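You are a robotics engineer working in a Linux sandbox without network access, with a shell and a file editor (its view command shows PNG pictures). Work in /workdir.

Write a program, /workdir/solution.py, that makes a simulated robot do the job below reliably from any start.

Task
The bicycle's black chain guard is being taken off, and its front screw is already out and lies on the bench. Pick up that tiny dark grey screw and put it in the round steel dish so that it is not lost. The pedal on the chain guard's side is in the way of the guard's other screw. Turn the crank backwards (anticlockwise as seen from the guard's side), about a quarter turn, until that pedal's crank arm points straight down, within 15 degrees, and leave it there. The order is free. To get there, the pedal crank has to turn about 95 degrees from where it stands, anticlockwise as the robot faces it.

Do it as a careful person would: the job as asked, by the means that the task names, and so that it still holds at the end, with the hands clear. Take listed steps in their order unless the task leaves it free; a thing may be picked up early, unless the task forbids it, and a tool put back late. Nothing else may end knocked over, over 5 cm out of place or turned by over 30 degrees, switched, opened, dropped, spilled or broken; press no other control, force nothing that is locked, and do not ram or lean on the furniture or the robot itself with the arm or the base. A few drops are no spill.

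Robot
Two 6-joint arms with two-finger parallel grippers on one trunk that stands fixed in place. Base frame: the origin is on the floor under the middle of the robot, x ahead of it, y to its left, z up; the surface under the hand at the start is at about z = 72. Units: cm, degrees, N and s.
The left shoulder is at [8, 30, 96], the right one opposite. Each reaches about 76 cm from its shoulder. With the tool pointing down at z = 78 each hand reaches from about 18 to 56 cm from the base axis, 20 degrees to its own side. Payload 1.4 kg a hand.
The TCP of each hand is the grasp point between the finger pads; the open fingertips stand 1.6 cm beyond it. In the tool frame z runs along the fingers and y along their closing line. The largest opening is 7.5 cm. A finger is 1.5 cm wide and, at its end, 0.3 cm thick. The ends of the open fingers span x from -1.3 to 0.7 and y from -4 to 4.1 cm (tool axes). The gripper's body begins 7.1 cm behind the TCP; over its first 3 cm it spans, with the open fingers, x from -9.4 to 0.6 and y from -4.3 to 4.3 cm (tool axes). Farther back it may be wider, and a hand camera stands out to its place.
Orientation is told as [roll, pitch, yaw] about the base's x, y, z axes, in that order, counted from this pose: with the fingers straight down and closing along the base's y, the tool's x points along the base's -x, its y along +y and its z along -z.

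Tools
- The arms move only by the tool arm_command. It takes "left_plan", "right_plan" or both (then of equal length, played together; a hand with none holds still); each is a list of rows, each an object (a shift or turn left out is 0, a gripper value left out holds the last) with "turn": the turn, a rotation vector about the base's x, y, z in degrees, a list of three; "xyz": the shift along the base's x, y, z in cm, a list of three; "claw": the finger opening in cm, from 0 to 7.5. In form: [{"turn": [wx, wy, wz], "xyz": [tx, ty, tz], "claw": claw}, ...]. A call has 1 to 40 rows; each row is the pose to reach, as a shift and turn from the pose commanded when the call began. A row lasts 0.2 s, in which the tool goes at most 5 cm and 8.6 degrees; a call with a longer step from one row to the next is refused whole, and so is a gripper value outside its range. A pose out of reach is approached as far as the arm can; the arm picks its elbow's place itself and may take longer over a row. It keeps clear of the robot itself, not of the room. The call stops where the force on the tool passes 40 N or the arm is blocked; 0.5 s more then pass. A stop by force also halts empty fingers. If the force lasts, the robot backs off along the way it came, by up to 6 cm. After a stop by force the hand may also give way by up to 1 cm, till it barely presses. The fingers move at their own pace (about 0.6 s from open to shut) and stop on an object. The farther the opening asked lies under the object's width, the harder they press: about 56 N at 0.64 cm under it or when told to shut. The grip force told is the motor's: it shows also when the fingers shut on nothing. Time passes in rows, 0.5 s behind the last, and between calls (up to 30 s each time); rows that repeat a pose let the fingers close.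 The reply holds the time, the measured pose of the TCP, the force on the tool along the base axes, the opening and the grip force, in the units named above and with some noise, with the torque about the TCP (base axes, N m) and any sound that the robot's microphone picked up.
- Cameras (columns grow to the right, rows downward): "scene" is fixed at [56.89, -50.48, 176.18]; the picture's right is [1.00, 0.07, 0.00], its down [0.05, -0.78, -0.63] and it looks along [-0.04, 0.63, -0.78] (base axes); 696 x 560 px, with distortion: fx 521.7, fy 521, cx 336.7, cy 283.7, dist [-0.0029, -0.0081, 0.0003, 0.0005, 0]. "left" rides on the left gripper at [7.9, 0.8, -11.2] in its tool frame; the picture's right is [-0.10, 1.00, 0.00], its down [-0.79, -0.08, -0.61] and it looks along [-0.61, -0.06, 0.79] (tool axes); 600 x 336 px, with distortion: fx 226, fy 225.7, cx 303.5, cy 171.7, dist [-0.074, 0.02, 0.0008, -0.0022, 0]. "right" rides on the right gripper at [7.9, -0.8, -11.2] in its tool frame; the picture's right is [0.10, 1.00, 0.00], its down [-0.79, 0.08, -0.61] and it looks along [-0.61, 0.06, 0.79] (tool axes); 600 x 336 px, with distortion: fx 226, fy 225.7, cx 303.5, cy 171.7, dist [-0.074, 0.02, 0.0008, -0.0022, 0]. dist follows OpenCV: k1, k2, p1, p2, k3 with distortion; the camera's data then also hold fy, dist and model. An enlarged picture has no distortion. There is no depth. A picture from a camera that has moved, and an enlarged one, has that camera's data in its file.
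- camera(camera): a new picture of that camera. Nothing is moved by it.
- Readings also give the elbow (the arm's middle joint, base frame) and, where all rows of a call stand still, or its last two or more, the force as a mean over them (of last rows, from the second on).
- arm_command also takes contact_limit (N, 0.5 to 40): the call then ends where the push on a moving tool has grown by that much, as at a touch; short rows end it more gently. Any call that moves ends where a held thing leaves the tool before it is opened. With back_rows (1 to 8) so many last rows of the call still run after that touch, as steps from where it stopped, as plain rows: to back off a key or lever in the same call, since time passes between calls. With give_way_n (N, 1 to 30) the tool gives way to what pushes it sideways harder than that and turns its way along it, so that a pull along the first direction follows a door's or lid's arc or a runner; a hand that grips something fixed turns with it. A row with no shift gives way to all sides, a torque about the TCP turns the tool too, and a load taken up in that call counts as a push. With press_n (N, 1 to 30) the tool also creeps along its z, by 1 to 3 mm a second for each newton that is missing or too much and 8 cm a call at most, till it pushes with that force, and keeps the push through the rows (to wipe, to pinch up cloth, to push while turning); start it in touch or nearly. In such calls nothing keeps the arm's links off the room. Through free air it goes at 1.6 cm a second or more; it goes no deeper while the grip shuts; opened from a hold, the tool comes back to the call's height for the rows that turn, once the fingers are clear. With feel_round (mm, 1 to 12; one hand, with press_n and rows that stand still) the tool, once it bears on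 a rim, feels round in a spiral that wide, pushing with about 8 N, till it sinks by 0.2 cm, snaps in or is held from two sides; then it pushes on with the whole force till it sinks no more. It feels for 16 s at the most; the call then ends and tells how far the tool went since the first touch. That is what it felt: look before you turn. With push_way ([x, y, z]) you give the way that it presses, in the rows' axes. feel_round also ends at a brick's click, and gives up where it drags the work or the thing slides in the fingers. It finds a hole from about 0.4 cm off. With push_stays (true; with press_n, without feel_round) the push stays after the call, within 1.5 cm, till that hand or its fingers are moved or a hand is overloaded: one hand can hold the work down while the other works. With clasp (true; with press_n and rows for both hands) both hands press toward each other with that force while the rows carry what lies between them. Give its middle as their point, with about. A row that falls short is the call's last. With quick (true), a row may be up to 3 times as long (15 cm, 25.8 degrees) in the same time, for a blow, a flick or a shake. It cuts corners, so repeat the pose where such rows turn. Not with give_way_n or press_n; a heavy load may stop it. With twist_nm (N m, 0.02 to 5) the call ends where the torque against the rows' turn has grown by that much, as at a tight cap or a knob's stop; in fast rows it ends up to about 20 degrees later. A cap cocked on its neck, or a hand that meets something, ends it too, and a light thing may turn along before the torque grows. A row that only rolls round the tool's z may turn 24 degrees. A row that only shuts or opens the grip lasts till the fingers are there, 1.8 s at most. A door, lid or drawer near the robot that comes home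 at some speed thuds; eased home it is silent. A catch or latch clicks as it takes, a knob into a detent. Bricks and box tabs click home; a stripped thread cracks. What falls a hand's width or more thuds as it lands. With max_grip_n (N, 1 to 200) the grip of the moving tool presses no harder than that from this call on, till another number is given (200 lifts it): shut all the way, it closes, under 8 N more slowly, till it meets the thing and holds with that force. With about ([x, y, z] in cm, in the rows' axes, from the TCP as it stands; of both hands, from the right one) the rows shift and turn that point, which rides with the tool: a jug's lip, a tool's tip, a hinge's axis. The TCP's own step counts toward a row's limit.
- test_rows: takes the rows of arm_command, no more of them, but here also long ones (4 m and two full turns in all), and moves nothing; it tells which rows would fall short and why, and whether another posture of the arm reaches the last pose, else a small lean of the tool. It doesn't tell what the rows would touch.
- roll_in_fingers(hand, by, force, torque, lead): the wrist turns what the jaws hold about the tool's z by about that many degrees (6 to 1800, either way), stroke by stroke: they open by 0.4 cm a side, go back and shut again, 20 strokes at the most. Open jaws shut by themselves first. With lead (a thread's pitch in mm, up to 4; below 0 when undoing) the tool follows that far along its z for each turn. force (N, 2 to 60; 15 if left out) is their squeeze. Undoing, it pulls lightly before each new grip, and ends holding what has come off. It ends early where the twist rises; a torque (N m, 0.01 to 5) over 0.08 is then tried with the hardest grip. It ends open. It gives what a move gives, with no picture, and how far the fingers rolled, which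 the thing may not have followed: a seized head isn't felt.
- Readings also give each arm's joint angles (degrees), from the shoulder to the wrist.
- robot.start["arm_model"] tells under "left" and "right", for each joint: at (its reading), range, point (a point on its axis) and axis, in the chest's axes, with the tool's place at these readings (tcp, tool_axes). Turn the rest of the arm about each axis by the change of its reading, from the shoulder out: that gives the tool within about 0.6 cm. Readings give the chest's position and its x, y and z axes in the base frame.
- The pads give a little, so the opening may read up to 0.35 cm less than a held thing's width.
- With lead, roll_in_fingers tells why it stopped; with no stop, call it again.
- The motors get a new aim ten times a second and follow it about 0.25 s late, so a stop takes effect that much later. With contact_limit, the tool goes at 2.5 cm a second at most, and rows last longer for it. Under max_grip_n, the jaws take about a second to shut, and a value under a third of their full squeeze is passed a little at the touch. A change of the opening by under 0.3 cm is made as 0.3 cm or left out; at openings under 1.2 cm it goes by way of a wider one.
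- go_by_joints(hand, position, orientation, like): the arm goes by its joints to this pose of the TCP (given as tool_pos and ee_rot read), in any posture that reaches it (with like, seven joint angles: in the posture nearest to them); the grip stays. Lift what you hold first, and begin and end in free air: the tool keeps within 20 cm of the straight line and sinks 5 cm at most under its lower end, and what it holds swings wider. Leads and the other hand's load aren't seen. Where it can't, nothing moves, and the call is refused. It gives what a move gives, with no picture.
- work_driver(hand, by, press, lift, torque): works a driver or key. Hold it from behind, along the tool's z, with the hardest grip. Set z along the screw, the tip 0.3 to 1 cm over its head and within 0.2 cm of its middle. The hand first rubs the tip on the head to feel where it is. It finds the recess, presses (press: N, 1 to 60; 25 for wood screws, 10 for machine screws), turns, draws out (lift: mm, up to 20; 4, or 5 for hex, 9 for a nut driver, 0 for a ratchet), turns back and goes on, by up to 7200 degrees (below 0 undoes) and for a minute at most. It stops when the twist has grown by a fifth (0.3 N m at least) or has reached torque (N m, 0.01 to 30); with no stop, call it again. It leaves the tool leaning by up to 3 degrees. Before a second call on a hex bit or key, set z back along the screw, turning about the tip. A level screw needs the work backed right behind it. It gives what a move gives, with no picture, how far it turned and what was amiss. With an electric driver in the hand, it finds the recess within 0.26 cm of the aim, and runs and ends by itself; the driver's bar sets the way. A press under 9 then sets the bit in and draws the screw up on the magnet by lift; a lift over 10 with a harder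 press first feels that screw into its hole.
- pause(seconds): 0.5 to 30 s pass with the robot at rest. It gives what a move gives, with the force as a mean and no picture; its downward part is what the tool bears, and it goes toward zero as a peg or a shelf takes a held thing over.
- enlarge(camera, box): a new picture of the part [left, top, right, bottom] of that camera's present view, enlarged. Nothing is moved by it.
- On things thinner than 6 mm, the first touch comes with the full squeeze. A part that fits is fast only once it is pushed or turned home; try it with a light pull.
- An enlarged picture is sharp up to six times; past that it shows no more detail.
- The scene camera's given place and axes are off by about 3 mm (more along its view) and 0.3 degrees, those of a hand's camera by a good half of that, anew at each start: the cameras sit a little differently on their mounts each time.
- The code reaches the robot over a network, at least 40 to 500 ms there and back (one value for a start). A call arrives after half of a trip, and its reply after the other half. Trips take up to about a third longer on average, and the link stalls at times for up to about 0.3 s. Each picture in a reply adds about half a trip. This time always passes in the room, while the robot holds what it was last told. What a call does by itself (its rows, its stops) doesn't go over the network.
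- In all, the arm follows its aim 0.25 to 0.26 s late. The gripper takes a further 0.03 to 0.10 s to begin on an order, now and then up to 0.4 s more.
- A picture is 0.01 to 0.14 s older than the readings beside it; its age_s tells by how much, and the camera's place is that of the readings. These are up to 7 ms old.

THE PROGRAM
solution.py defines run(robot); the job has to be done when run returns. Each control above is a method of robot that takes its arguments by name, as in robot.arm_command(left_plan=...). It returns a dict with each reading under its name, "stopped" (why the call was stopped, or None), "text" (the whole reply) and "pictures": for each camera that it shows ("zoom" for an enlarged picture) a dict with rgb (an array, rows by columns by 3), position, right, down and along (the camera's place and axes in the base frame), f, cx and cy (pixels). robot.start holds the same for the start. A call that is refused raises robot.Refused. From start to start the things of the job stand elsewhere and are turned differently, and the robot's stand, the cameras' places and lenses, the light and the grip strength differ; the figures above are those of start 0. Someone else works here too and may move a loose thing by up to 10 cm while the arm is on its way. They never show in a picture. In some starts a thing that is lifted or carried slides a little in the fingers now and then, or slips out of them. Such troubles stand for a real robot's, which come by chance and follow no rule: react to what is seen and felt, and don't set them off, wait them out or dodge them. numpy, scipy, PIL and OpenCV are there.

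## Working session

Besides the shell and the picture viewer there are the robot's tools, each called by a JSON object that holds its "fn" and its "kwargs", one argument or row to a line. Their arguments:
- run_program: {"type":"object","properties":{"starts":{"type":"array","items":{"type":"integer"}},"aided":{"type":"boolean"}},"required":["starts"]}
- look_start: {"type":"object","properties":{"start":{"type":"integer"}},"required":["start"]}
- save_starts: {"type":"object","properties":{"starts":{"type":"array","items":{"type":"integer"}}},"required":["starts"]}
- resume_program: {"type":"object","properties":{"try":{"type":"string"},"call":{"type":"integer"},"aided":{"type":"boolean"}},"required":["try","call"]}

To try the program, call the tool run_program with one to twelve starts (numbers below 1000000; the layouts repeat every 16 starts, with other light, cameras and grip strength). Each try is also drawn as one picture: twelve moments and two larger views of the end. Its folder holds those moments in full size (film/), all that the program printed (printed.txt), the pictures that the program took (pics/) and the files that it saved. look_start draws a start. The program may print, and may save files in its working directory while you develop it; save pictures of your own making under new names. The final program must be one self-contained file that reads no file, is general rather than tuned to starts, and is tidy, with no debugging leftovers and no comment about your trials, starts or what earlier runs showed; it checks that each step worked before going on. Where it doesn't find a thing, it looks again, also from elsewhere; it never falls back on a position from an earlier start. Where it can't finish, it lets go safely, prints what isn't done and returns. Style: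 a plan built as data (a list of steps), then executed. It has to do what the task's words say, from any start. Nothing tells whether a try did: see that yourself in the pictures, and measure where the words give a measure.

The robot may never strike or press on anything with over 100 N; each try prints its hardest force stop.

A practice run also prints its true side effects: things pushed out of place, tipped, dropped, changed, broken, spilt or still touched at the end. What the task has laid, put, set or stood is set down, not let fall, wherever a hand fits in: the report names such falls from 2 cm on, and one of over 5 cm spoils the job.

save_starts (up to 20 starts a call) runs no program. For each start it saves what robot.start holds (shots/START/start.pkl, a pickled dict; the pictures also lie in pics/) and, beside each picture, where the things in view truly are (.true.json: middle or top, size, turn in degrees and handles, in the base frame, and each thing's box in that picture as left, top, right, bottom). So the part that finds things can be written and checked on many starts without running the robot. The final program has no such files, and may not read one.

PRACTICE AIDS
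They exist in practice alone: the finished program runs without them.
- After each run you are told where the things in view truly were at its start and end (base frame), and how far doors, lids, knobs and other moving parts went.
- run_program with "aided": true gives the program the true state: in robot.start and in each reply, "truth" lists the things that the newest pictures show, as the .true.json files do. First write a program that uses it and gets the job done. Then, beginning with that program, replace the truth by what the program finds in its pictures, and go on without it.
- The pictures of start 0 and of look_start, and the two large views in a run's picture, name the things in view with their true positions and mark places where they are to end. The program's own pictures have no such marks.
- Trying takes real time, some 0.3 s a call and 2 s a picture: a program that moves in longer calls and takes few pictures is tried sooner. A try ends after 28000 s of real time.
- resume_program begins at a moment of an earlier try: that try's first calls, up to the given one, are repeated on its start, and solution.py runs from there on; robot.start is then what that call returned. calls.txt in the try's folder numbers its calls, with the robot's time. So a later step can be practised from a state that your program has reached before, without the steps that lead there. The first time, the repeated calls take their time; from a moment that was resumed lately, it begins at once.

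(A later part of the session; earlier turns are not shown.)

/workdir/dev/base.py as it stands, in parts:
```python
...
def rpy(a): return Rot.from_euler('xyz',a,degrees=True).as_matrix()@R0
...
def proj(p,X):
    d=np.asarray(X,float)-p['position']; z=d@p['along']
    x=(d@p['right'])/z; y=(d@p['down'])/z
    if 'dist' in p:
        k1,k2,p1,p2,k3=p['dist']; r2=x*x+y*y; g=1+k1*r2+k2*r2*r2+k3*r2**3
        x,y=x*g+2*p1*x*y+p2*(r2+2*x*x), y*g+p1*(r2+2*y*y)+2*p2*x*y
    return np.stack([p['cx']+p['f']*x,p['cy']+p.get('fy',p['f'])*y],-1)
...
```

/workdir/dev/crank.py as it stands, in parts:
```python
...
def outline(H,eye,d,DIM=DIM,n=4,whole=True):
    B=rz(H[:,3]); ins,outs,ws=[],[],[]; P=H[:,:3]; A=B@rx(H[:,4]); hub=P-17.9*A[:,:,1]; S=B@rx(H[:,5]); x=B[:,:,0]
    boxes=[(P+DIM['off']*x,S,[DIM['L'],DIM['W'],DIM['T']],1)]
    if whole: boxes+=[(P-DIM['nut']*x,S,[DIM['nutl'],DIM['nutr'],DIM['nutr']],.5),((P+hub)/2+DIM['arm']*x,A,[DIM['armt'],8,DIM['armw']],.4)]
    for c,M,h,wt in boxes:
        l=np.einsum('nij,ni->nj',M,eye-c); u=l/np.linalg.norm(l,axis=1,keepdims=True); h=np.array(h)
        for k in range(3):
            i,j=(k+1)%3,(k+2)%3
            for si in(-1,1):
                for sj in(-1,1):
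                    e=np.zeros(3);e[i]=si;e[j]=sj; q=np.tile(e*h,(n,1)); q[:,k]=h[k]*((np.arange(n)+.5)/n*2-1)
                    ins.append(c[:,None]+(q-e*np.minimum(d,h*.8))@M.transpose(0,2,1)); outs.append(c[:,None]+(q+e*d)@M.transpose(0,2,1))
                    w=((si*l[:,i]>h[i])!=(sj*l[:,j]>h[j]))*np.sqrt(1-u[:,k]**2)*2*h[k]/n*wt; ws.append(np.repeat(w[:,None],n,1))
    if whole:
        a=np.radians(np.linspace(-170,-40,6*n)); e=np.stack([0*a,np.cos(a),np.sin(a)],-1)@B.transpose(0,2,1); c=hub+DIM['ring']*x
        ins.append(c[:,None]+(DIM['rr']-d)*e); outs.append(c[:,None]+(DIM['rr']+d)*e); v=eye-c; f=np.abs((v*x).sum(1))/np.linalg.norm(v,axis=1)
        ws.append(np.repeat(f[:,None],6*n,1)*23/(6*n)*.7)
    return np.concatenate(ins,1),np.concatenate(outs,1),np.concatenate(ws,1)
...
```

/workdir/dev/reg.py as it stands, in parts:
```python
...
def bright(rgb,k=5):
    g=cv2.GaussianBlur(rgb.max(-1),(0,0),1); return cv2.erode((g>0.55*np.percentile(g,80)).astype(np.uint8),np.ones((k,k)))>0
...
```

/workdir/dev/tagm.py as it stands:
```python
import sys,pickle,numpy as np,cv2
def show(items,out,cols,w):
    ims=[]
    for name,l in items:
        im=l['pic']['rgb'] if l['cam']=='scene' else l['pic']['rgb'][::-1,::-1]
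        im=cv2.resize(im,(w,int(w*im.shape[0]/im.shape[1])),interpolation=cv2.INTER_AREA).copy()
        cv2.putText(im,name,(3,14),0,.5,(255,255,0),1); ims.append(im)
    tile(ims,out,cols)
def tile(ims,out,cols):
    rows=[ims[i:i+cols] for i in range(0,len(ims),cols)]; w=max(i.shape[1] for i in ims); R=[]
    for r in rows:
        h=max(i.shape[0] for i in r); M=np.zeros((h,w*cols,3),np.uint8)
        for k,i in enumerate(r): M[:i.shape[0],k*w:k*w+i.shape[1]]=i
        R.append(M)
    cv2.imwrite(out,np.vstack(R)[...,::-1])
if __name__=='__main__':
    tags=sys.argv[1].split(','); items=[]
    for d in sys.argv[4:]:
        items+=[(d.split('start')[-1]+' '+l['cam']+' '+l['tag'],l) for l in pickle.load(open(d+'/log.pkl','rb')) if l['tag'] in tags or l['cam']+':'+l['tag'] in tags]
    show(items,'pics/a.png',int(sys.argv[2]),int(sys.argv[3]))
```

View /workdir/pics/a.png

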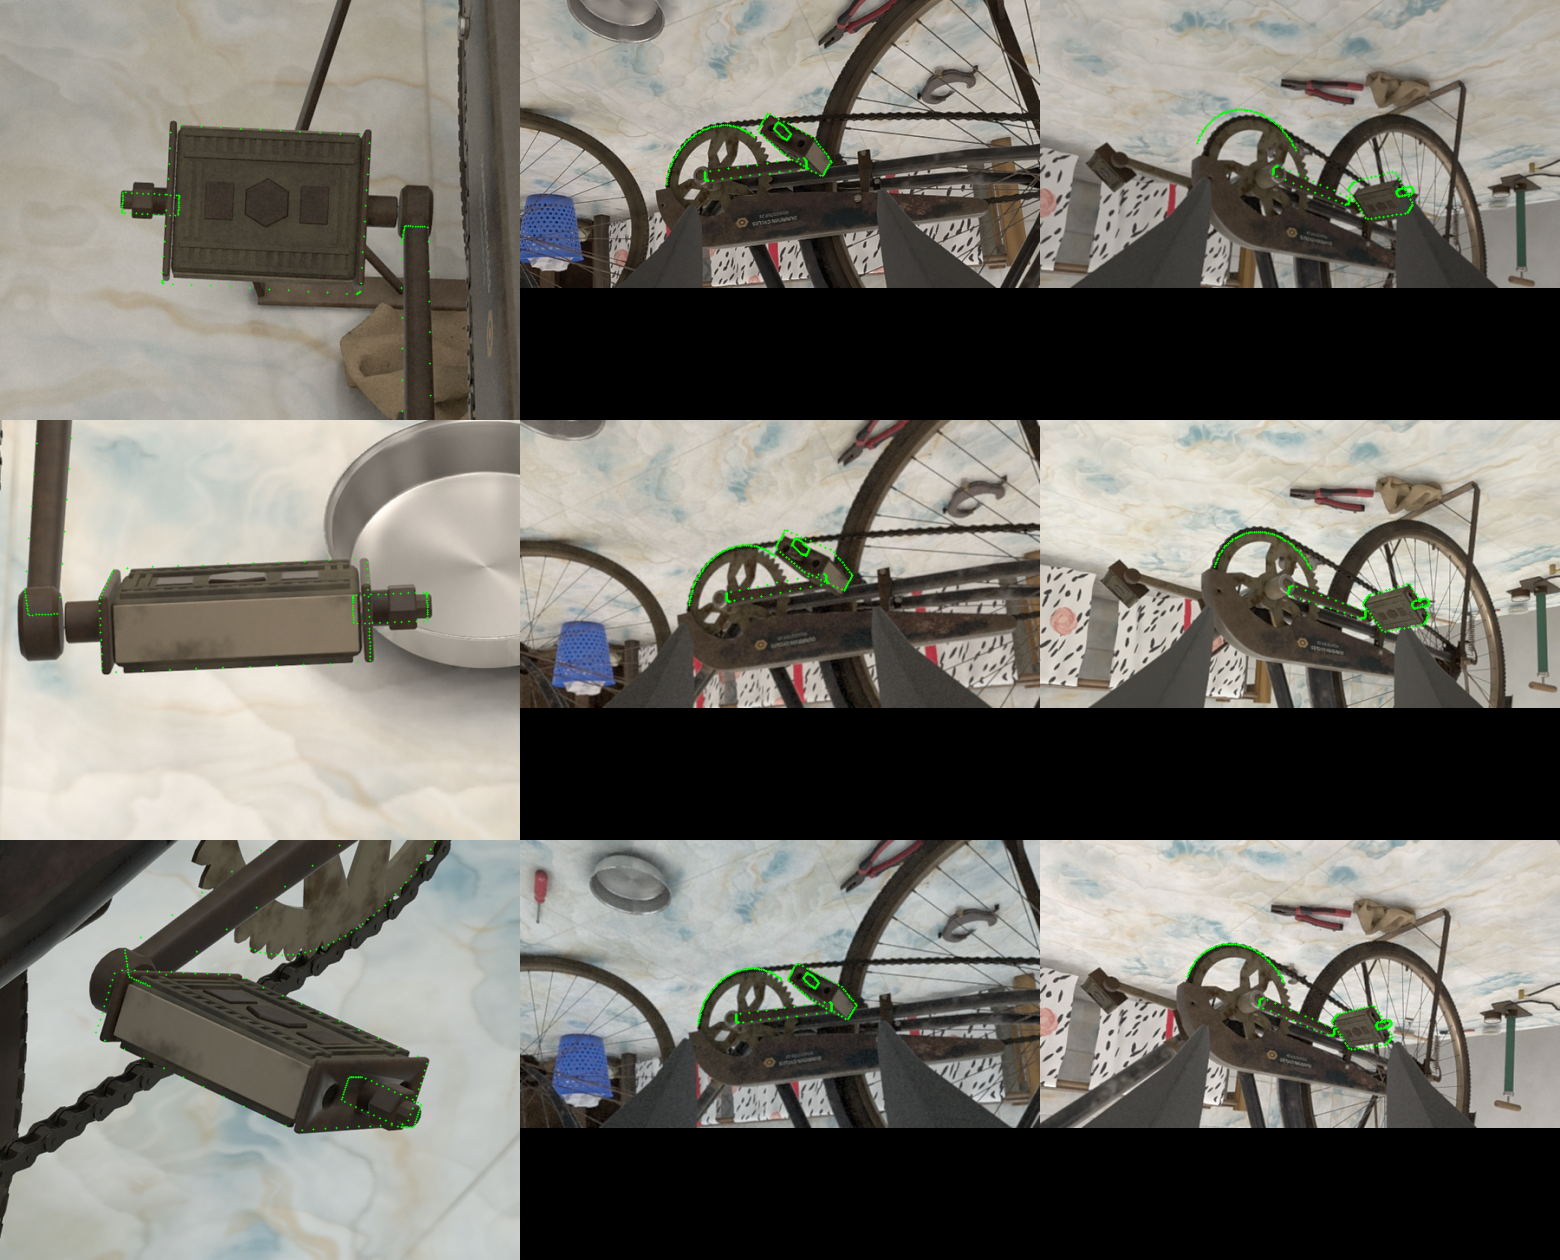

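```bash
mkdir -p /workdir/src && cd /workdir
cat > src/1_see.py <<'EOF'
"""Put the chain guard's loose screw in the steel dish, then turn the near pedal straight down.

All places are kept in the scene camera's frame.  The hands' readings are some degrees off, so
every hand picture is matched against the scene camera's view of the bench's pattern, which tells
where that hand truly is.  Units: cm and degrees.
"""
from collections import namedtuple
from copy import copy
from itertools import product

import cv2
import numpy as np
from scipy.optimize import least_squares
from scipy.spatial.transform import Rotation

BENCH_Z = 72.0
WORK_X, WORK_Y = (32.0, 88.0), (-56.0, 32.0)    # the part of the bench that is searched
UP = np.array([0.0, 0.0, 1.0])

HEAD_RADIUS, HEAD_HEIGHT = 0.5, 0.4
SHANK_RADIUS, SHANK_LENGTH = 0.26, 1.1

RIM_RADIUS, FLOOR_RADIUS, DISH_HEIGHT, DISH_FLOOR = 7.4, 5.9, 4.2, 0.15

CRANK_LENGTH = 17.9
AXLE_HEIGHT = 33.8                              # over the bench
PEDAL_HALF = np.array([4.2, 3.3, 1.15])         # along its spindle, across its tread, thickness
ARM_DEPTH, RING_DEPTH, RING_RADIUS = 6.4, 10.4, 10.0    # depths count from the pedal's middle
CRANK_DOWN = -90.0                              # crank angles count from +y towards +z


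class Trouble(Exception):
    """A step did not work."""


# ---------------------------------------------------------------- geometry

def spun(axis, degrees):
    """Rotation matrices about a unit axis (or many) by an angle (or many)."""
    vectors = np.asarray(axis, float) * np.asarray(degrees, float)[..., None]
    matrices = Rotation.from_rotvec(vectors.reshape(-1, 3), degrees=True).as_matrix()
    return matrices.reshape(vectors.shape[:-1] + (3, 3))


def turn_matrix(vector):
    return Rotation.from_rotvec(vector, degrees=True).as_matrix()


def turn_vector(matrix):
    return Rotation.from_matrix(matrix).as_rotvec(degrees=True)


def level(heading):
    """The level unit vector with this heading."""
    angle = np.radians(heading)
    return np.stack([np.cos(angle), np.sin(angle), 0 * angle], -1)


def unit(vector):
    return vector / np.linalg.norm(vector, axis=-1, keepdims=True)


def in_work_area(point):
    return WORK_X[0] < point[0] < WORK_X[1] and WORK_Y[0] < point[1] < WORK_Y[1]


def blur(image, sigma):
    return cv2.GaussianBlur(image, (0, 0), sigma)


class View:
    """A picture and the camera that took it."""

    def __init__(self, picture):
        self.rgb = np.ascontiguousarray(picture["rgb"], np.uint8)
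        self.size = np.array(self.rgb.shape[1::-1])
        self.eye = np.array(picture["position"], float)
        self.axes = np.array([picture["right"], picture["down"], picture["along"]], float)
        self.focal = np.array([picture["f"], picture.get("fy", picture["f"])], float)
        self.centre = np.array([picture["cx"], picture["cy"]], float)
        self.dist = picture.get("dist")

    def moved(self, turn, pivot, shift):
        view = copy(self)
        view.eye = pivot + turn @ (self.eye - pivot) + shift
        view.axes = self.axes @ turn.T
        return view

    def distort(self, xy):
        if self.dist is None:
            return xy
        k1, k2, p1, p2, k3 = self.dist
        x, y = np.moveaxis(np.clip(xy, -3, 3), -1, 0)
        r2 = x * x + y * y
        gain = 1 + r2 * (k1 + r2 * (k2 + r2 * k3))
        bent = np.stack([x * gain + 2 * p1 * x * y + p2 * (r2 + 2 * x * x),
                         y * gain + 2 * p2 * x * y + p1 * (r2 + 2 * y * y)], -1)
        return np.where(r2[..., None] < 4, bent, 10 * xy)

    def project(self, points):
        local = (np.asarray(points, float) - self.eye) @ self.axes.T
        xy = local[..., :2] / np.maximum(local[..., 2:], 1e-2)
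        return self.centre + self.focal * self.distort(xy)

    def on_plane(self, pixels, z):
        seen = (np.asarray(pixels, float) - self.centre) / self.focal
        xy = seen
        for _ in range(0 if self.dist is None else 6):
            xy = xy + seen - self.distort(xy)
        rays = xy @ self.axes[:2] + self.axes[2]
        return self.eye + rays * (z - self.eye[2]) / np.minimum(rays[..., 2:], -1e-2)

    def sample(self, image, points):
        """The image's values at a 2-D array of places in the room, and which are in view."""
        pixels = self.project(points)
        inside = np.all((pixels >= 0) & (pixels <= self.size - 1), -1)
        pixels = np.clip(pixels, -1, self.size).astype(np.float32)
        values = cv2.remap(image, pixels, None, cv2.INTER_LINEAR, borderMode=cv2.BORDER_REPLICATE)
        return values, inside

    def scale_at(self, point):
        """Pixels to the centimetre at that place."""
        return self.focal[0] / max((point - self.eye) @ self.axes[2], 1.0)

    def box_round(self, points):
        """The picture's box that holds these places, or None if they are out of view."""
        pixels = self.project(points)
        low = np.clip(np.floor(pixels.min(0)), 0, self.size)
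        high = np.clip(np.ceil(pixels.max(0)), 0, self.size)
        return [int(edge) for edge in (*low, *high)] if np.all(high - low >= 8) else None


# ---------------------------------------------------------------- where a hand camera truly is

def bright_part(rgb):
    grey = blur(rgb.max(-1), 1)
    return cv2.erode((grey > 0.55 * np.percentile(grey, 80)).astype(np.uint8), np.ones((5, 5)))


def pattern(rgb, valid):
    """The bench's veins, freed of shading and colour cast."""
    logs = np.log(rgb.astype(np.float32) + 8)
    weight = valid.astype(np.float32)[..., None]
    layers = np.stack([2 * (logs[..., 0] - logs[..., 2]), logs.mean(-1)], -1) * weight
    fine, coarse = (blur(layers, s) / (blur(weight, s)[..., None] + 1e-4) for s in (1, 6))
    return np.clip(fine - coarse, -0.15, 0.15) * weight


def peak_offset(before, peak, after):
    return 0.5 * (before - after) / min(before - 2 * peak + after, -1e-9)


def match_bench(view, references, reach, half):
    """Bench points known from the reference views, and the pixels at which `view` shows them."""
    width, height = view.size
    ground = view.on_plane(np.stack(np.meshgrid(np.arange(width), np.arange(height)), -1), BENCH_Z)
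    near = np.linalg.norm(ground - view.eye, axis=-1) < min(150, 7 * (view.eye[2] - BENCH_Z))
    expected, known = np.zeros((height, width, 2), np.float32), np.zeros((height, width), bool)
    for reference in references:
        layers, inside = reference.sample(np.dstack([reference.rgb, bright_part(reference.rgb)]), ground)
        valid = inside & near & (layers[..., 3] > 0)
        expected[valid] = pattern(layers[..., :3], valid)[valid]
        known |= valid
    clear = bright_part(view.rgb)
    seen = np.pad(pattern(view.rgb, clear), ((reach, reach), (reach, reach), (0, 0)))
    points, pixels = [], []
    for v, u in product(range(half, height - half, 12), range(half, width - half, 16)):
        patch = np.s_[v - half:v + half + 1, u - half:u + half + 1]
        if known[patch].mean() < 0.8 or clear[patch].mean() < 0.7:
            continue
        window = seen[v - half:v + half + 1 + 2 * reach, u - half:u + half + 1 + 2 * reach]
        fit = cv2.matchTemplate(window, expected[patch], cv2.TM_CCOEFF_NORMED)
        j, i = np.unravel_index(np.argmax(fit), fit.shape)
        if fit[j, i] > 0.5 and 0 < min(i, j) and max(i, j) < 2 * reach:
            points.append(ground[v, u])
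            pixels.append([u + i - reach + peak_offset(*fit[j, i - 1:i + 2]),
                           v + j - reach + peak_offset(*fit[j - 1:j + 2, i])])
    return np.array(points), np.array(pixels)


def register(view, references, pivot, doubt):
    """The turn about `pivot` and the shift that lay `view` onto the bench's pattern, or None.

    `doubt` is how many degrees the view may be off."""
    def misses(change):
        placed = view.moved(turn_matrix(change[:3]), pivot, change[3:])
        return placed.project(points) - pixels

    def residuals(change, softness):
        miss = misses(change)
        length = np.linalg.norm(miss, axis=1, keepdims=True) + 1e-9
        robust = miss / length * np.sqrt(np.log1p((length / softness) ** 2))
        return np.r_[robust.ravel(), change[:3] / doubt, change[3:] / 0.7]

    change = np.zeros(6)
    for reach, half in ((int(12 + 3 * doubt), 20), (10, 16), (5, 14)):
        placed = view.moved(turn_matrix(change[:3]), pivot, change[3:])
        points, pixels = match_bench(placed, references, reach, half)
        if len(points) < 12:
            return None
        for softness in (reach / 3, max(1.0, reach / 10)):
            change = least_squares(residuals, change, args=(softness,), max_nfev=40).x
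    agreeing = np.linalg.norm(misses(change), axis=1) < 1.5
    if agreeing.sum() < 25 or agreeing.mean() < 0.5 or np.linalg.norm(change[3:]) > 4:
        return None
    return turn_matrix(change[:3]), change[3:]


# ---------------------------------------------------------------- the dish

def find_dish(views):
    """The middle of the dish's foot, from the circle that its rim makes when seen from above."""
    cell = 0.2
    xs, ys = np.arange(WORK_X[0] - 8, WORK_X[1] + 8, cell), np.arange(WORK_Y[0] - 8, WORK_Y[1] + 8, cell)
    grid = np.stack(np.broadcast_arrays(xs[None], ys[:, None], BENCH_Z + DISH_HEIGHT), -1)
    span = cell * np.arange(-round(RIM_RADIUS / cell) - 3, round(RIM_RADIUS / cell) + 4)
    offset = span[None] + 1j * span[:, None]
    ring = np.exp(-0.5 * ((np.abs(offset) - RIM_RADIUS) / 0.15) ** 2)
    kernel = (ring / ring.sum() * np.exp(2j * np.angle(offset))).astype(np.complex64)
    votes = []
    for view in views:
        grey, inside = view.sample(np.log(blur(view.rgb.mean(-1, dtype=np.float32), 0.7) + 8), grid)
        slope = cv2.Scharr(grey, -1, 1, 0) / 32 + 1j * cv2.Scharr(grey, -1, 0, 1) / 32
        edges = inside * np.clip(np.abs(slope) / 0.04, 0, 1) ** 2 * np.exp(2j * np.angle(slope))
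        votes.append(sum(cv2.filter2D(np.float32(part(edges)), -1, np.float32(part(kernel)),
                                      borderType=cv2.BORDER_CONSTANT) for part in (np.real, np.imag)))
    votes = np.clip(votes, 0, 1)
    j, i = np.unravel_index(np.argmax((votes ** 2).sum(0)), votes.shape[1:])
    log("dish", xs[i], ys[j], votes[:, j, i], [v[np.hypot(xs[None] - xs[i], ys[:, None] - ys[j]) > 3].max() for v in votes])  # DEV
    return np.array([xs[i], ys[j], BENCH_Z]) if votes[:, j, i].max() > 0.4 else None


# ---------------------------------------------------------------- the screw

Screw = namedtuple("Screw", "head heading likeness")    # heading: from tip to head; None if upright


def darkening(rgb, window):
    """How much darker than its surroundings each pixel is in all three colours, from 0 to 1."""
    around = cv2.medianBlur(rgb, int(np.clip(window, 5, 250)) | 1).astype(np.float32)
    return 1 - ((blur(rgb.astype(np.float32), 0.7) + 4) / (around + 4)).max(-1)


def find_specks(view):
    """Places on the bench where the view shows a lone dark spot of about the screw's size."""
    middle = view.on_plane(view.size / 2, BENCH_Z)
    dark = darkening(view.rgb, 5 * max(view.scale_at(middle), view.focal[0] / 200))
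    mask = cv2.morphologyEx(np.uint8(dark > 0.22), cv2.MORPH_CLOSE, np.ones((3, 3)))
    count, _, stats, centres = cv2.connectedComponentsWithStats(mask)
    grey = view.rgb.max(-1)
    bench = np.percentile(grey, 80)
    circle = level(np.arange(0, 360, 15))[None] * 1.8
    specks = []
    for (left, top, width, height, area), centre in zip(stats[1:count], centres[1:count]):
        place = view.on_plane(centre, BENCH_Z + 0.6)
        scale = view.scale_at(place)
        if not (in_work_area(place) and 0.12 < area / scale ** 2 < 2.5 and max(width, height) < 2.8 * scale):
            continue
        surroundings, _ = view.sample(grey, place + circle)
        if np.percentile(surroundings, 35) > 0.55 * bench:
            depth = dark[top:top + height, left:left + width].max()
            specks.append((depth * min(area / scale ** 2, 0.6), place - 0.6 * UP))
    return [place for _, place in sorted(specks, key=lambda speck: -speck[0])]


def screw_shape(heading):
    """The head's height, and the edge points of the head and of the shank about the head's middle."""
    if heading is None:
        axis, height = UP, SHANK_LENGTH + HEAD_HEIGHT / 2
    else:
        axis = unit(SHANK_LENGTH * level(heading) + (HEAD_RADIUS - SHANK_RADIUS) * UP)
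        height = HEAD_RADIUS * np.hypot(*axis[:2]) + HEAD_HEIGHT / 2 * axis[2]
    spokes = spun(axis, np.arange(0, 360, 20)) @ level((heading or 0) + 90)
    ends = (HEAD_HEIGHT / 2, -HEAD_HEIGHT / 2, -HEAD_HEIGHT / 2 - SHANK_LENGTH)
    return height, [np.vstack([radius * spokes + end * axis for end in pair])
                    for radius, pair in ((HEAD_RADIUS, ends[:2]), (SHANK_RADIUS, ends[1:]))]


def fit_screw(view, place, reach=1.2):
    """The standing or lying screw whose outline best fits the dark spot near `place` on the floor."""
    scale, half = 20, 26
    for reach in (reach, 0.6):
        middle = place + 0.7 * UP
        sight = unit(middle - view.eye)
        across = unit(np.cross(sight, UP + 1e-3))
        frame = np.array([across, np.cross(sight, across)])
        radius = half + int(reach * scale)
        steps = np.arange(-radius - 16, radius + 17) / scale
        smooth = blur(view.rgb, max(0.3, 0.4 * view.scale_at(middle) / scale))
        crop, _ = view.sample(smooth, middle + np.stack(np.meshgrid(steps, steps), -1) @ frame)
        dark = np.clip((darkening(crop, 3.2 * scale) - 0.1) / 0.22, 0, 1)
        dark = cv2.morphologyEx(dark, cv2.MORPH_CLOSE, cv2.getStructuringElement(cv2.MORPH_ELLIPSE, (7, 7)))
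        dark = dark[16:-16, 16:-16]
        fits = []
        for heading in [None, *range(0, 360, 15)]:
            height, parts = screw_shape(heading)
            anchor = -(SHANK_LENGTH / 2) * level(heading) if heading is not None else np.zeros(3)
            template = np.zeros((2 * half + 1,) * 2, np.uint8)
            for part in parts:
                rays = place + height * UP + part - anchor - view.eye
                flat = rays * ((middle - view.eye) @ sight / (rays @ sight))[:, None] @ frame.T
                hull = cv2.convexHull(np.int32(np.rint(8 * (flat * scale + half))))
                cv2.fillConvexPoly(template, hull, 255, shift=3)
            fit = cv2.matchTemplate(dark, blur(np.float32(template), 1.0), cv2.TM_CCOEFF_NORMED)
            _, likeness, _, corner = cv2.minMaxLoc(fit)
            through = middle + (np.array(corner) + half - radius) / scale @ frame
            found = view.on_plane(view.project(through), middle[2]) - 0.7 * UP
            fits.append((likeness, found, Screw(found + height * UP - anchor, heading, likeness)))
        _, place, screw = max(fits, key=lambda fit: fit[0])
    contrast = darkening(crop, 3.2 * scale)[16 + radius - 12:16 + radius + 13, 16 + radius - 12:16 + radius + 13].max()
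    log("fit", screw, "standing", fits[0][0], "contrast", contrast)  # DEV
    keep_picture(np.hstack([crop[16:-16, 16:-16], np.uint8(np.dstack([dark * 255] * 3))]))  # DEV
    return screw if contrast > 0.3 else screw._replace(likeness=0.0)


# ---------------------------------------------------------------- the crank

class Crank:
    """The near crank; rows of `values` hold the pedal's middle, the axle's heading, the crank's
    angle and the tread's slant."""

    def __init__(self, values):
        self.values = np.asarray(values, float)
        self.pedal = self.values[..., :3]
        self.heading, self.angle, self.slant = np.moveaxis(self.values[..., 3:], -1, 0)
        self.frame = spun(UP, self.heading)
        self.axle = self.frame[..., 0]
        self.arm_frame = self.frame @ spun([1, 0, 0], self.angle)
        self.pedal_frame = self.frame @ spun([1, 0, 0], self.slant)
        self.hub = self.pedal - CRANK_LENGTH * self.arm_frame[..., 1]    # in the pedal's plane

    def turned(self, angle, slant):
        pedal = self.hub + CRANK_LENGTH * (self.frame @ spun([1, 0, 0], angle))[..., 1]
        return Crank(np.r_[pedal, self.heading, angle, slant])

    def outline(self, eye, margin, count):
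        """Points just inside and just outside the outlines that `eye` sees, and their weights."""
        boxes = [(self.pedal, self.pedal_frame, PEDAL_HALF, 1.0),
                 ((self.pedal + self.hub) / 2 + ARM_DEPTH * self.axle, self.arm_frame, np.array([0.5, 7.5, 0.65]), 0.5)]
        inner, outer, weights = [], [], []
        for middle, frame, half, worth in boxes:
            sight = np.einsum("nij,ni->nj", frame, eye - middle)
            back = frame.transpose(0, 2, 1)
            for along, signs in product(range(3), product((-1, 1), repeat=2)):
                out = np.roll([0, *signs], along)
                edge = np.tile(out * half, (count, 1))
                edge[:, along] = half[along] * ((2 * np.arange(count) + 1) / count - 1)
                inner.append(middle[:, None] + (edge - out * np.minimum(margin, 0.8 * half)) @ back)
                outer.append(middle[:, None] + (edge + out * margin) @ back)
                on_outline = (sight * out > half).sum(1) == 1
                length = 2 * half[along] * np.sqrt(1 - unit(sight)[:, along] ** 2)
                weights.append(np.repeat((worth * on_outline * length / count)[:, None], count, 1))
        spokes = spun([1, 0, 0], np.linspace(-170, -40, 5 * count))[..., 1] @ self.frame.transpose(0, 2, 1)
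        ring = self.hub + RING_DEPTH * self.axle
        inner.append(ring[:, None] + (RING_RADIUS - margin) * spokes)
        outer.append(ring[:, None] + (RING_RADIUS + margin) * spokes)
        facing = np.abs((unit(eye - ring) * self.axle).sum(1))
        weights.append(np.repeat(facing[:, None] * 3.2 / count, 5 * count, 1))
        return [np.concatenate(parts, 1) for parts in (inner, outer, weights)]


def crank_scorer(views, margin, count):
    """A function that tells, for each view, the length of cranks' outlines that is dark on bright."""
    darkness = []
    for view in views:
        grey = view.rgb.mean(-1, dtype=np.float32)
        dark = np.clip((0.55 - grey / np.percentile(grey, 85)) / 0.2, 0, 1).astype(np.float32)
        scale = view.scale_at(np.array([60.0, 10.0, BENCH_Z + AXLE_HEIGHT]))
        darkness.append(blur(dark, np.clip(0.5 * margin * scale, 0.6, 12)))

    def score(values):
        scores = []
        for start in range(0, len(values), 4000):
            cranks, block = Crank(values[start:start + 4000]), []
            for view, dark in zip(views, darkness):
                inner, outer, weights = cranks.outline(view.eye, margin, count)
                (within, seen), (without, also_seen) = view.sample(dark, inner), view.sample(dark, outer)
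                block.append((weights * seen * also_seen * (1.5 * within - without - 0.5)).sum(1))
            scores.append(block)
        return np.hstack(scores)
    return score


def find_crank(views, hubs, angles, heading):
    """The crank that fits the views best, searched about these hubs and angles, or None."""
    seeds = np.array([[*(hub + CRANK_LENGTH * (spun(UP, heading) @ spun([1, 0, 0], angle))[:, 1]), heading, angle, 0]
                      for angle in angles for hub in np.zeros((1, 3))])
    values = (seeds[:, None] + np.pad(hubs, ((0, 0), (0, 3)))).reshape(-1, 6)
    values = np.vstack([values + [0, 0, 0, 0, 0, slant] for slant in (-45, 0, 45, 90)])
    ranked = values[np.argsort(-crank_scorer(views, 1.0, 2)(values).sum(0))]
    rivals = []
    while len(rivals) < 6 and len(ranked):
        rivals.append(ranked[0])
        ranked = ranked[(np.linalg.norm(ranked[:, :3] - ranked[0, :3], axis=1) > 3) | (ranked[:, 5] != ranked[0, 5])]
    random = np.random.default_rng(0)
    for margin, kept in ((0.7, 3), (0.4, 2), (0.2, 1)):
        score = crank_scorer(views, margin, 5)
        for shrink in (1, 0.8, 0.6, 0.5, 0.4):
            for index, rival in enumerate(rivals):
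                tries = rival + random.normal(size=(250, 6)) * [1, 1, 1, 4, 5, 18] * margin * shrink
                rivals[index] = tries[np.argsort(-score(tries).sum(0))[:10]].mean(0)
        scores = score(np.array(rivals))
        order = np.argsort(-scores.sum(0))[:kept]
        log("cranks", np.array(rivals)[order], scores.sum(0))  # DEV
        rivals, support = [rivals[index] for index in order], scores[:, order[0]]
    log("crank", rivals[0], support)  # DEV
    return Crank(rivals[0]) if np.sort(support)[-2:].min() > 6 and support.sum() > 22 else None

EOF
cat > dev/devlog.py <<'EOF'
import numpy as np
np.set_printoptions(precision=2, suppress=True, linewidth=220)
LOG=[]; KEPT=[]; VIEWS=[]
def _f(a):
    if isinstance(a,(float,np.floating)): return f"{a:.2f}"
    if isinstance(a,(list,tuple)): return "["+" ".join(_f(b) for b in a)+"]"
    return " ".join(str(a).split())
def log(*a): LOG.append(" ".join(_f(x) for x in a))
def keep_picture(im): KEPT.append(im)
EOF
cat > dev/t_see.py <<'EOF'
import sys,glob,pickle,time,json; sys.path.insert(0,'dev')
exec(open('src/1_see.py').read()); exec(open('dev/devlog.py').read())
from base import rpy
from tagm import tile
DIRS=sorted(glob.glob('runs/006*'))+['runs/005_start2']
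def truth(d): return {t['name']:t for t in json.load(open(f"shots/{d.split('start')[-1]}/pics/000_scene.true.json"))['things']}
def load(d):
    import os
    if os.path.exists(d+'/v.pkl'): return pickle.load(open(d+'/v.pkl','rb'))
    lg=pickle.load(open(d+'/log.pkl','rb')); refs=[View(l['pic']) for l in lg if l['tag'] in('all','ortho')]; cal={}; out={}; s=d[-7:]
    for l in lg:
        h=l['cam']; v=View(l['pic'])
        if h!='scene':
            tcp=np.array(l['st'][h+'_tool_pos']); R=rpy(l['st'][h+'_ee_rot'])
            if h in cal: v=v.moved(R@cal[h][0]@R.T,tcp,cal[h][1]); tcp=tcp+cal[h][1]
            if l['tag'] in('cal','side','side2'):
                r=register(v,refs,tcp,6 if h not in cal else 3); s+=f" | {h[0]} {l['tag']} "+('None' if r is None else f"{R.T@turn_vector(r[0])} {r[1]}")
                if r:
                    v=v.moved(r[0],tcp,r[1])
                    if h not in cal: cal[h]=(R.T@r[0]@R,r[1])
        out.setdefault(l['tag'],[]).append(v)
    print(' '.join(s.split())); pickle.dump(out,open(d+'/v.pkl','wb')); return out
if __name__=='__main__':
  mode=sys.argv[1]
  for d in DIRS:
    V=load(d); T=truth(d); LOG.clear(); t=time.time()
    if mode=='dish':
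        D=find_dish(V['all']+V['ortho']+V['cal']+V['calz']); print(d[-7:],D-T['steel parts dish']['centre'],LOG[-1])
    if mode=='speck':
        S=np.array(T['front guard screw']['centre']); s=d[-7:]
        for v in V['ortho']+V['calz']:
            c=find_specks(v); s+=' | '+' '.join(f"{np.linalg.norm((p-S)[:2]):.1f}:{fit_screw(v,p).likeness:.2f}" for p in c[:5])
        print(s)
    if mode=='crank':
        hubs=np.array(list(product(np.arange(46,76,1.5),np.arange(-14,16,1.5),[BENCH_Z+AXLE_HEIGHT])))
        c=find_crank(V['bike']+V['side'],hubs,np.arange(-15,26,5),0); P=np.array(T['pedal crank']['handles'][0])
        print(d[-7:],None if c is None else c.pedal-P,LOG[-1],round(time.time()-t,1))
        if c is None: continue
        hubs=c.hub+np.array(list(product([-1,0,1],repeat=3)))
        c2=find_crank(V['bike2']+V['side2'],hubs,np.arange(-140,26,5),c.heading); print('        ',None if c2 is None else c2.hub-c.hub,LOG[-1])
EOF
python3 dev/t_see.py dish | cut -c1-330; python3 dev/t_see.py speck
```

```text
_start0 | l cal [-2.07 0.53 -1.72] [-0.53 0.61 0.56] | r cal [-0.95 1.19 -0.5 ] [ 0.49 0.22 -0.33] | l side [-0.1 -0.58 -0.22] [-0.35 -0.21 0.08] | r side [0.54 0.43 0.16] [ 0.16 -0.46 -0.12] | l side2 [-0.09 -0.52 -0.08] [-0.34 -0.37 0.1 ] | r side2 [0.52 0.41 0.12] [ 0.1 -0.42 -0.07]
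_start0 [ 0.3  0.3 -2.1] dish 62.40 -12.20 [0.8 0.75 0.72 0.2 0.82 0.23 0.73] [0.47 0.53 0.40 0.34 0.70 0.35 0.65]
_start1 | l cal [ 0.73 -0.33 -2.45] [-0.49 0.69 0.52] | r cal [ 0.22 -1.33 -3.23] [0.07 0.51 0.39] | l side [-0.42 0.42 0.17] [-0.15 -0.11 0.09] | r side [-0.19 0.13 -0.02] [-0.23 -0.2 0.17] | l side2 [-0.3 0.44 0.39] [-0.2 -0.29 0.1 ] | r side2 [-0.3 0.15 -0.1 ] [-0.21 -0.17 0.2 ]
_start1 [ 0.2  0.8 -2.1] dish 64.00 -20.80 [0.84 0.75 0.49 0.23 0.56 0.19 0.56] [0.52 0.53 0.26 0.33 0.60 0.29 0.58]
start10 | l cal [2.34 3.49 1.92] [-0.26 -0.33 -0.89] | r cal [-4.46 -0.5 3.18] [-0.42 0.24 -0.2 ] | l side [-1.43 0.8 0.04] [ 0.32 0.19 -0.65] | r side [ 0.44 1.67 -0.17] [-0.06 -0.53 -0.15] | l side2 [-1.38 0.87 0.3 ] [ 0.25 -0. -0.55] | r side2 [ 0.46 1.63 -0.18] [-0.16 -0.49 -0.2 ]
start10 [-0.4  0.  -2.1] dish 46.60 -16.20 [0.72 0.71 0.7 0.22 0.86 0.23 0.86] [0.57 0.55 0.56 0.35 0.60 0.36 0.56]
start11 | l cal [ 0.48 -1.08 0.13] [-0.35 -0.68 0.27] | r cal [ 1.3 -1.81 0.18] [-0.29 -0.67 0.29] | l side [0.09 0.3 0.03] [-0.15 0.01 0. ] | r side [-0.76 -0.09 -0.07] [ 0.05 -0.45 0.41] | l side2 [0.15 0.27 0.2 ] [-0.15 -0.11 -0.04] | r side2 [-0.38 -0.04 0.02] [-0.36 -0.01 0.54]
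start11 [ 0.2 -0.5 -2.1] dish 53.40 -12.40 [0.85 0.8 0.77 0.4 0.8 0.42 0.8 ] [0.67 0.61 0.62 0.44 0.66 0.41 0.62]
start13 | l cal [-0.22 -3.55 -0.88] [-0.17 0.07 0.46] | r cal [-2.18 -2.73 1.36] [0.08 0.52 0.12] | l side [0.54 0.36 0.21] [-0.51 0.12 0.55] | r side [-0.21 1.05 -0.25] [-0.5 -0.29 0.16] | l side2 [0.78 0.22 0.32] [-0.55 0.03 0.34] | r side2 [-0.24 1.05 -0.3 ] [-0.54 -0.2 0.16]
start13 [ 0.2  0.5 -2.1] dish 53.20 -23.40 [0.77 0.76 0.38 0.24 0.89 0.27 0.87] [0.38 0.36 0.24 0.60 0.66 0.64 0.57]
start14 | l cal [-1.66 -0.97 -2.08] [-0.36 0.17 0.39] | r cal [ 1.69 -2.61 1.75] [-0.45 -0.38 0.33] | l side None | r side [-0.89 0.05 -0.17] [ 0.03 -0.09 0.48] | l side2 None | r side2 None
start14 [-0.1  0.  -2.1] dish 46.20 -9.40 [0.88 0.84 0.82 0.41 0.7 0.34 0.72] [0.68 0.61 0.60 0.69 0.58 0.70 0.59]
start15 | l cal [ 1.48 -1.27 0.46] [ 0.38 -0.82 -0.09] | r cal [ 1.04 -3.37 2.05] [-0.07 -0.39 0.13] | l side None | r side [-0.56 0.04 -0.2 ] [-0.21 -0.17 0.07] | l side2 None | r side2 [-0.62 0.16 -0.24] [-0.07 -0.15 0.19]
start15 [-0.1 -0.5 -2.1] dish 65.80 -22.20 [0.31 0.27 0.25 0.27 0.65 0.26 0.59] [0.42 0.35 0.31 0.38 0.65 0.36 0.61]
_start3 | l cal [-0.26 -0.61 2.87] [-0.31 0.41 0.22] | r cal [ 1.28 3.61 -0.9 ] [-0.24 -0.29 -0.24] | l side [-0.26 0.05 0.04] [-0.39 -0.25 0.07] | r side [ 0.99 -0.38 0.51] [ 0.21 -0.5 -0.7 ] | l side2 [-0.18 0.22 0.2 ] [-0.36 -0.42 0.09] | r side2 [ 1.02 -0.4 0.49] [ 0.18 -0.46 -0.7 ]
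_start3 [-0.1  0.3 -2.1] dish 63.60 -12.80 [0.85 0.77 0.75 0.3 0.84 0.24 0.78] [0.69 0.58 0.56 0.48 0.70 0.50 0.64]
_start5 | l cal [0.1 0.16 4.71] [-0.58 0.16 -0.26] | r cal [-1.93 -2.37 -1.14] [-0.76 0.72 0.11] | l side [-0.02 0.27 -0.21] [0.13 0.14 0.04] | r side [ 0.14 1.03 -0.36] [-0.27 -0.35 0.29] | l side2 [0.16 0.31 0.04] [0.11 0.04 0.05] | r side2 [ 0.01 1.07 -0.4 ] [-0.17 -0.45 0.34]
_start5 [-0.7  0.4 -2.1] dish 48.80 -15.60 [0.84 0.81 0.8 0.31 0.81 0.3 0.77] [0.67 0.68 0.67 0.41 0.54 0.39 0.56]
_start6 | l cal [-0.32 -2.08 1.88] [-0.34 -0.14 0.15] | r cal [-1.33 1.55 0.51] [-0.38 0.27 -0.36] | l side [0.48 0.13 0.1 ] [-0.32 0.13 0.08] | r side [0.85 0.55 0.02] [ 0.03 -0.42 -0.51] | l side2 [0.49 0.18 0.24] [-0.42 -0.07 0.15] | r side2 [ 0.82 0.56 -0.01] [ 0.03 -0.41 -0.49]
_start6 [-0.2  0.  -2.1] dish 43.80 -32.40 [0.86 0.77 0.11 0.64 0.87 0.67 0.8 ] [0.76 0.69 0.30 0.59 0.55 0.66 0.38]
_start7 | l cal [ 0.77 -0.08 1.54] [ 0.16 -0.57 0.52] | r cal [1.08 0.35 2.45] [ 0.04 -1.33 0.52] | l side [-0.28 0.47 0.01] [-0.22 0.22 -0.13] | r side [-0.12 -0.25 0. ] [ 0.07 -0.03 -0.15] | l side2 [-0.1 0.44 0.25] [-0.15 0.15 -0.19] | r side2 None
_start7 [ 0.7 -0.9 -2.1] dish 50.40 -18.00 [0.75 0.6 0.34 0.18 0.81 0.24 0.8 ] [0.65 0.57 0.45 0.46 0.64 0.43 0.62]
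_start8 | l cal [-4.87 -1.62 5.11] [-0.69 -0. 0.57] | r cal [-1.22 3.2 3.48] [-1.23 -0.05 -0.21] | l side None | r side [1.24 0.14 0.28] [ 0.35 -0.44 -0.87] | l side2 None | r side2 [1.18 0.17 0.26] [ 0.4 -0.44 -0.86]
_start8 [-1.  -0.2 -2.1] dish 62.80 -17.00 [0.63 0.57 0.25 0.22 0.64 0.3 0.66] [0.59 0.54 0.43 0.39 0.64 0.37 0.61]
_start2 | l cal [ 0.14 -0.8 0.02] [ 0.29 -0.57 -0.08] | r cal [ 0.89 -1.22 -0.91] [-0.13 -0.07 0.23] | l side [0.09 0.3 0.13] [-0.33 0.13 0.22] | r side [-0.11 -0.32 0.08] [-0.33 -0.04 -0.29] | l side2 [0.1 0.32 0.24] [-0.35 0.04 0.18] | r side2 [-0.11 -0.3 0.05] [-0.32 0.02 -0.27]
_start2 [-0.2 -0.1 -2.1] dish 70.00 -21.20 [0.61 0.77 0.25 0.22 0.5 0.17 0.55] [0.75 0.68 0.44 0.36 0.54 0.35 0.54]
_start0 | 0.6:0.84 37.0:0.66 | 23.3:0.00 | 0.8:0.87 23.5:0.00 14.7:0.00 15.8:0.76 21.7:0.00 | 0.6:0.90 42.7:0.75 40.7:0.78 15.1:0.00 30.1:0.00
_start1 | 1.0:0.96 21.6:0.00 23.1:0.00 23.2:0.00 | 1.0:0.95 34.9:0.00 31.7:0.00 | 0.8:0.96 44.6:0.71 28.4:0.77 35.4:0.00 41.5:0.62 | 1.2:0.90 26.4:0.00 22.0:0.00 34.2:0.00 34.9:0.00
start10 | 0.5:0.95 14.7:0.00 24.5:0.00 23.1:0.00 23.0:0.59 | 0.4:0.95 26.2:0.67 39.2:0.00 14.7:0.00 24.5:0.00 | 0.4:0.93 15.2:0.00 17.1:0.00 23.9:0.00 27.0:0.74 | 0.2:0.93 42.2:0.75 23.2:0.84 45.1:0.77 18.2:0.00
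start11 | 0.5:0.93 39.6:0.57 27.9:0.67 34.5:0.64 19.6:0.76 | 0.5:0.94 19.5:0.00 13.0:0.00 16.1:0.00 | 0.8:0.95 12.9:0.00 15.4:0.00 7.4:0.00 12.8:0.00 | 33.2:0.00 12.3:0.00 12.0:0.00 36.0:0.00 36.7:0.00
start13 | 0.6:0.92 37.5:0.68 5.9:0.00 | 0.6:0.92 30.1:0.00 23.7:0.00 | 0.6:0.94 42.7:0.76 20.6:0.00 24.1:0.00 29.6:0.00 | 1.0:0.93 19.9:0.00 22.9:0.00 28.9:0.00 23.6:0.00
start14 | 0.1:0.92 38.7:0.41 32.5:0.00 7.8:0.00 16.7:0.00 | 0.0:0.93 7.8:0.00 32.3:0.00 10.3:0.00 | 0.4:0.93 29.7:0.71 16.7:0.00 10.8:0.00 8.2:0.00 | 8.3:0.00 46.4:0.85 11.6:0.00 11.6:0.00 15.7:0.00
start15 | 0.5:0.95 29.5:0.00 20.3:0.00 28.1:0.00 36.2:0.60 | 0.6:0.94 29.4:0.00 20.3:0.00 28.2:0.00 | 1.2:0.95 41.6:0.74 29.4:0.00 51.8:0.68 18.6:0.00 | 0.6:0.89 24.0:0.00 28.4:0.00 24.0:0.00 29.9:0.00
_start3 | 0.5:0.94 18.4:0.00 15.9:0.00 20.0:0.00 | 24.8:0.56 0.4:0.93 18.4:0.00 19.9:0.00 | 0.5:0.96 53.1:0.00 25.5:0.00 19.3:0.00 24.8:0.00 | 0.8:0.96 21.9:0.00 26.3:0.00 12.8:0.00 27.8:0.00
_start5 | 0.7:0.93 36.8:0.00 16.2:0.00 | 33.6:0.69 0.7:0.93 35.7:0.86 21.7:0.00 20.2:0.00 | 0.4:0.95 14.2:0.00 20.8:0.00 15.4:0.00 22.5:0.00 | 0.8:0.94 36.8:0.60 14.3:0.00 16.1:0.00 20.6:0.00
_start6 | 0.4:0.92 | 0.4:0.91 13.2:0.67 51.1:0.60 | 0.3:0.93 19.9:0.00 35.1:0.00 20.5:0.00 31.4:0.00 | 0.2:0.95 30.9:0.00 35.5:0.00 15.4:0.64 33.4:0.00
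_start7 | 58.9:0.00 | 1.2:0.92 14.8:0.00 12.3:0.00 | 1.5:0.93 26.3:0.74 33.6:0.78 21.0:0.00 12.7:0.00 | 1.1:0.95 45.4:0.74 46.7:0.82 13.0:0.72 15.9:0.00
_start8 | 35.7:0.57 0.9:0.87 41.1:0.49 42.8:0.00 16.7:0.78 | 0.9:0.87 | 29.0:0.00 35.8:0.84 27.2:0.84 23.1:0.00 30.9:0.00 | 0.7:0.97 36.7:0.72 26.5:0.00 28.4:0.00 27.9:0.00
_start2 | 0.2:0.93 23.0:0.79 17.1:0.00 42.5:0.00 44.6:0.00 | 0.3:0.94 23.0:0.79 17.3:0.00 30.4:0.00 26.8:0.00 | 0.5:0.90 19.4:0.00 44.8:0.00 44.7:0.00 30.0:0.00 | 0.2:0.93 36.6:0.67 13.0:0.00 10.6:0.00 34.9:0.74
```

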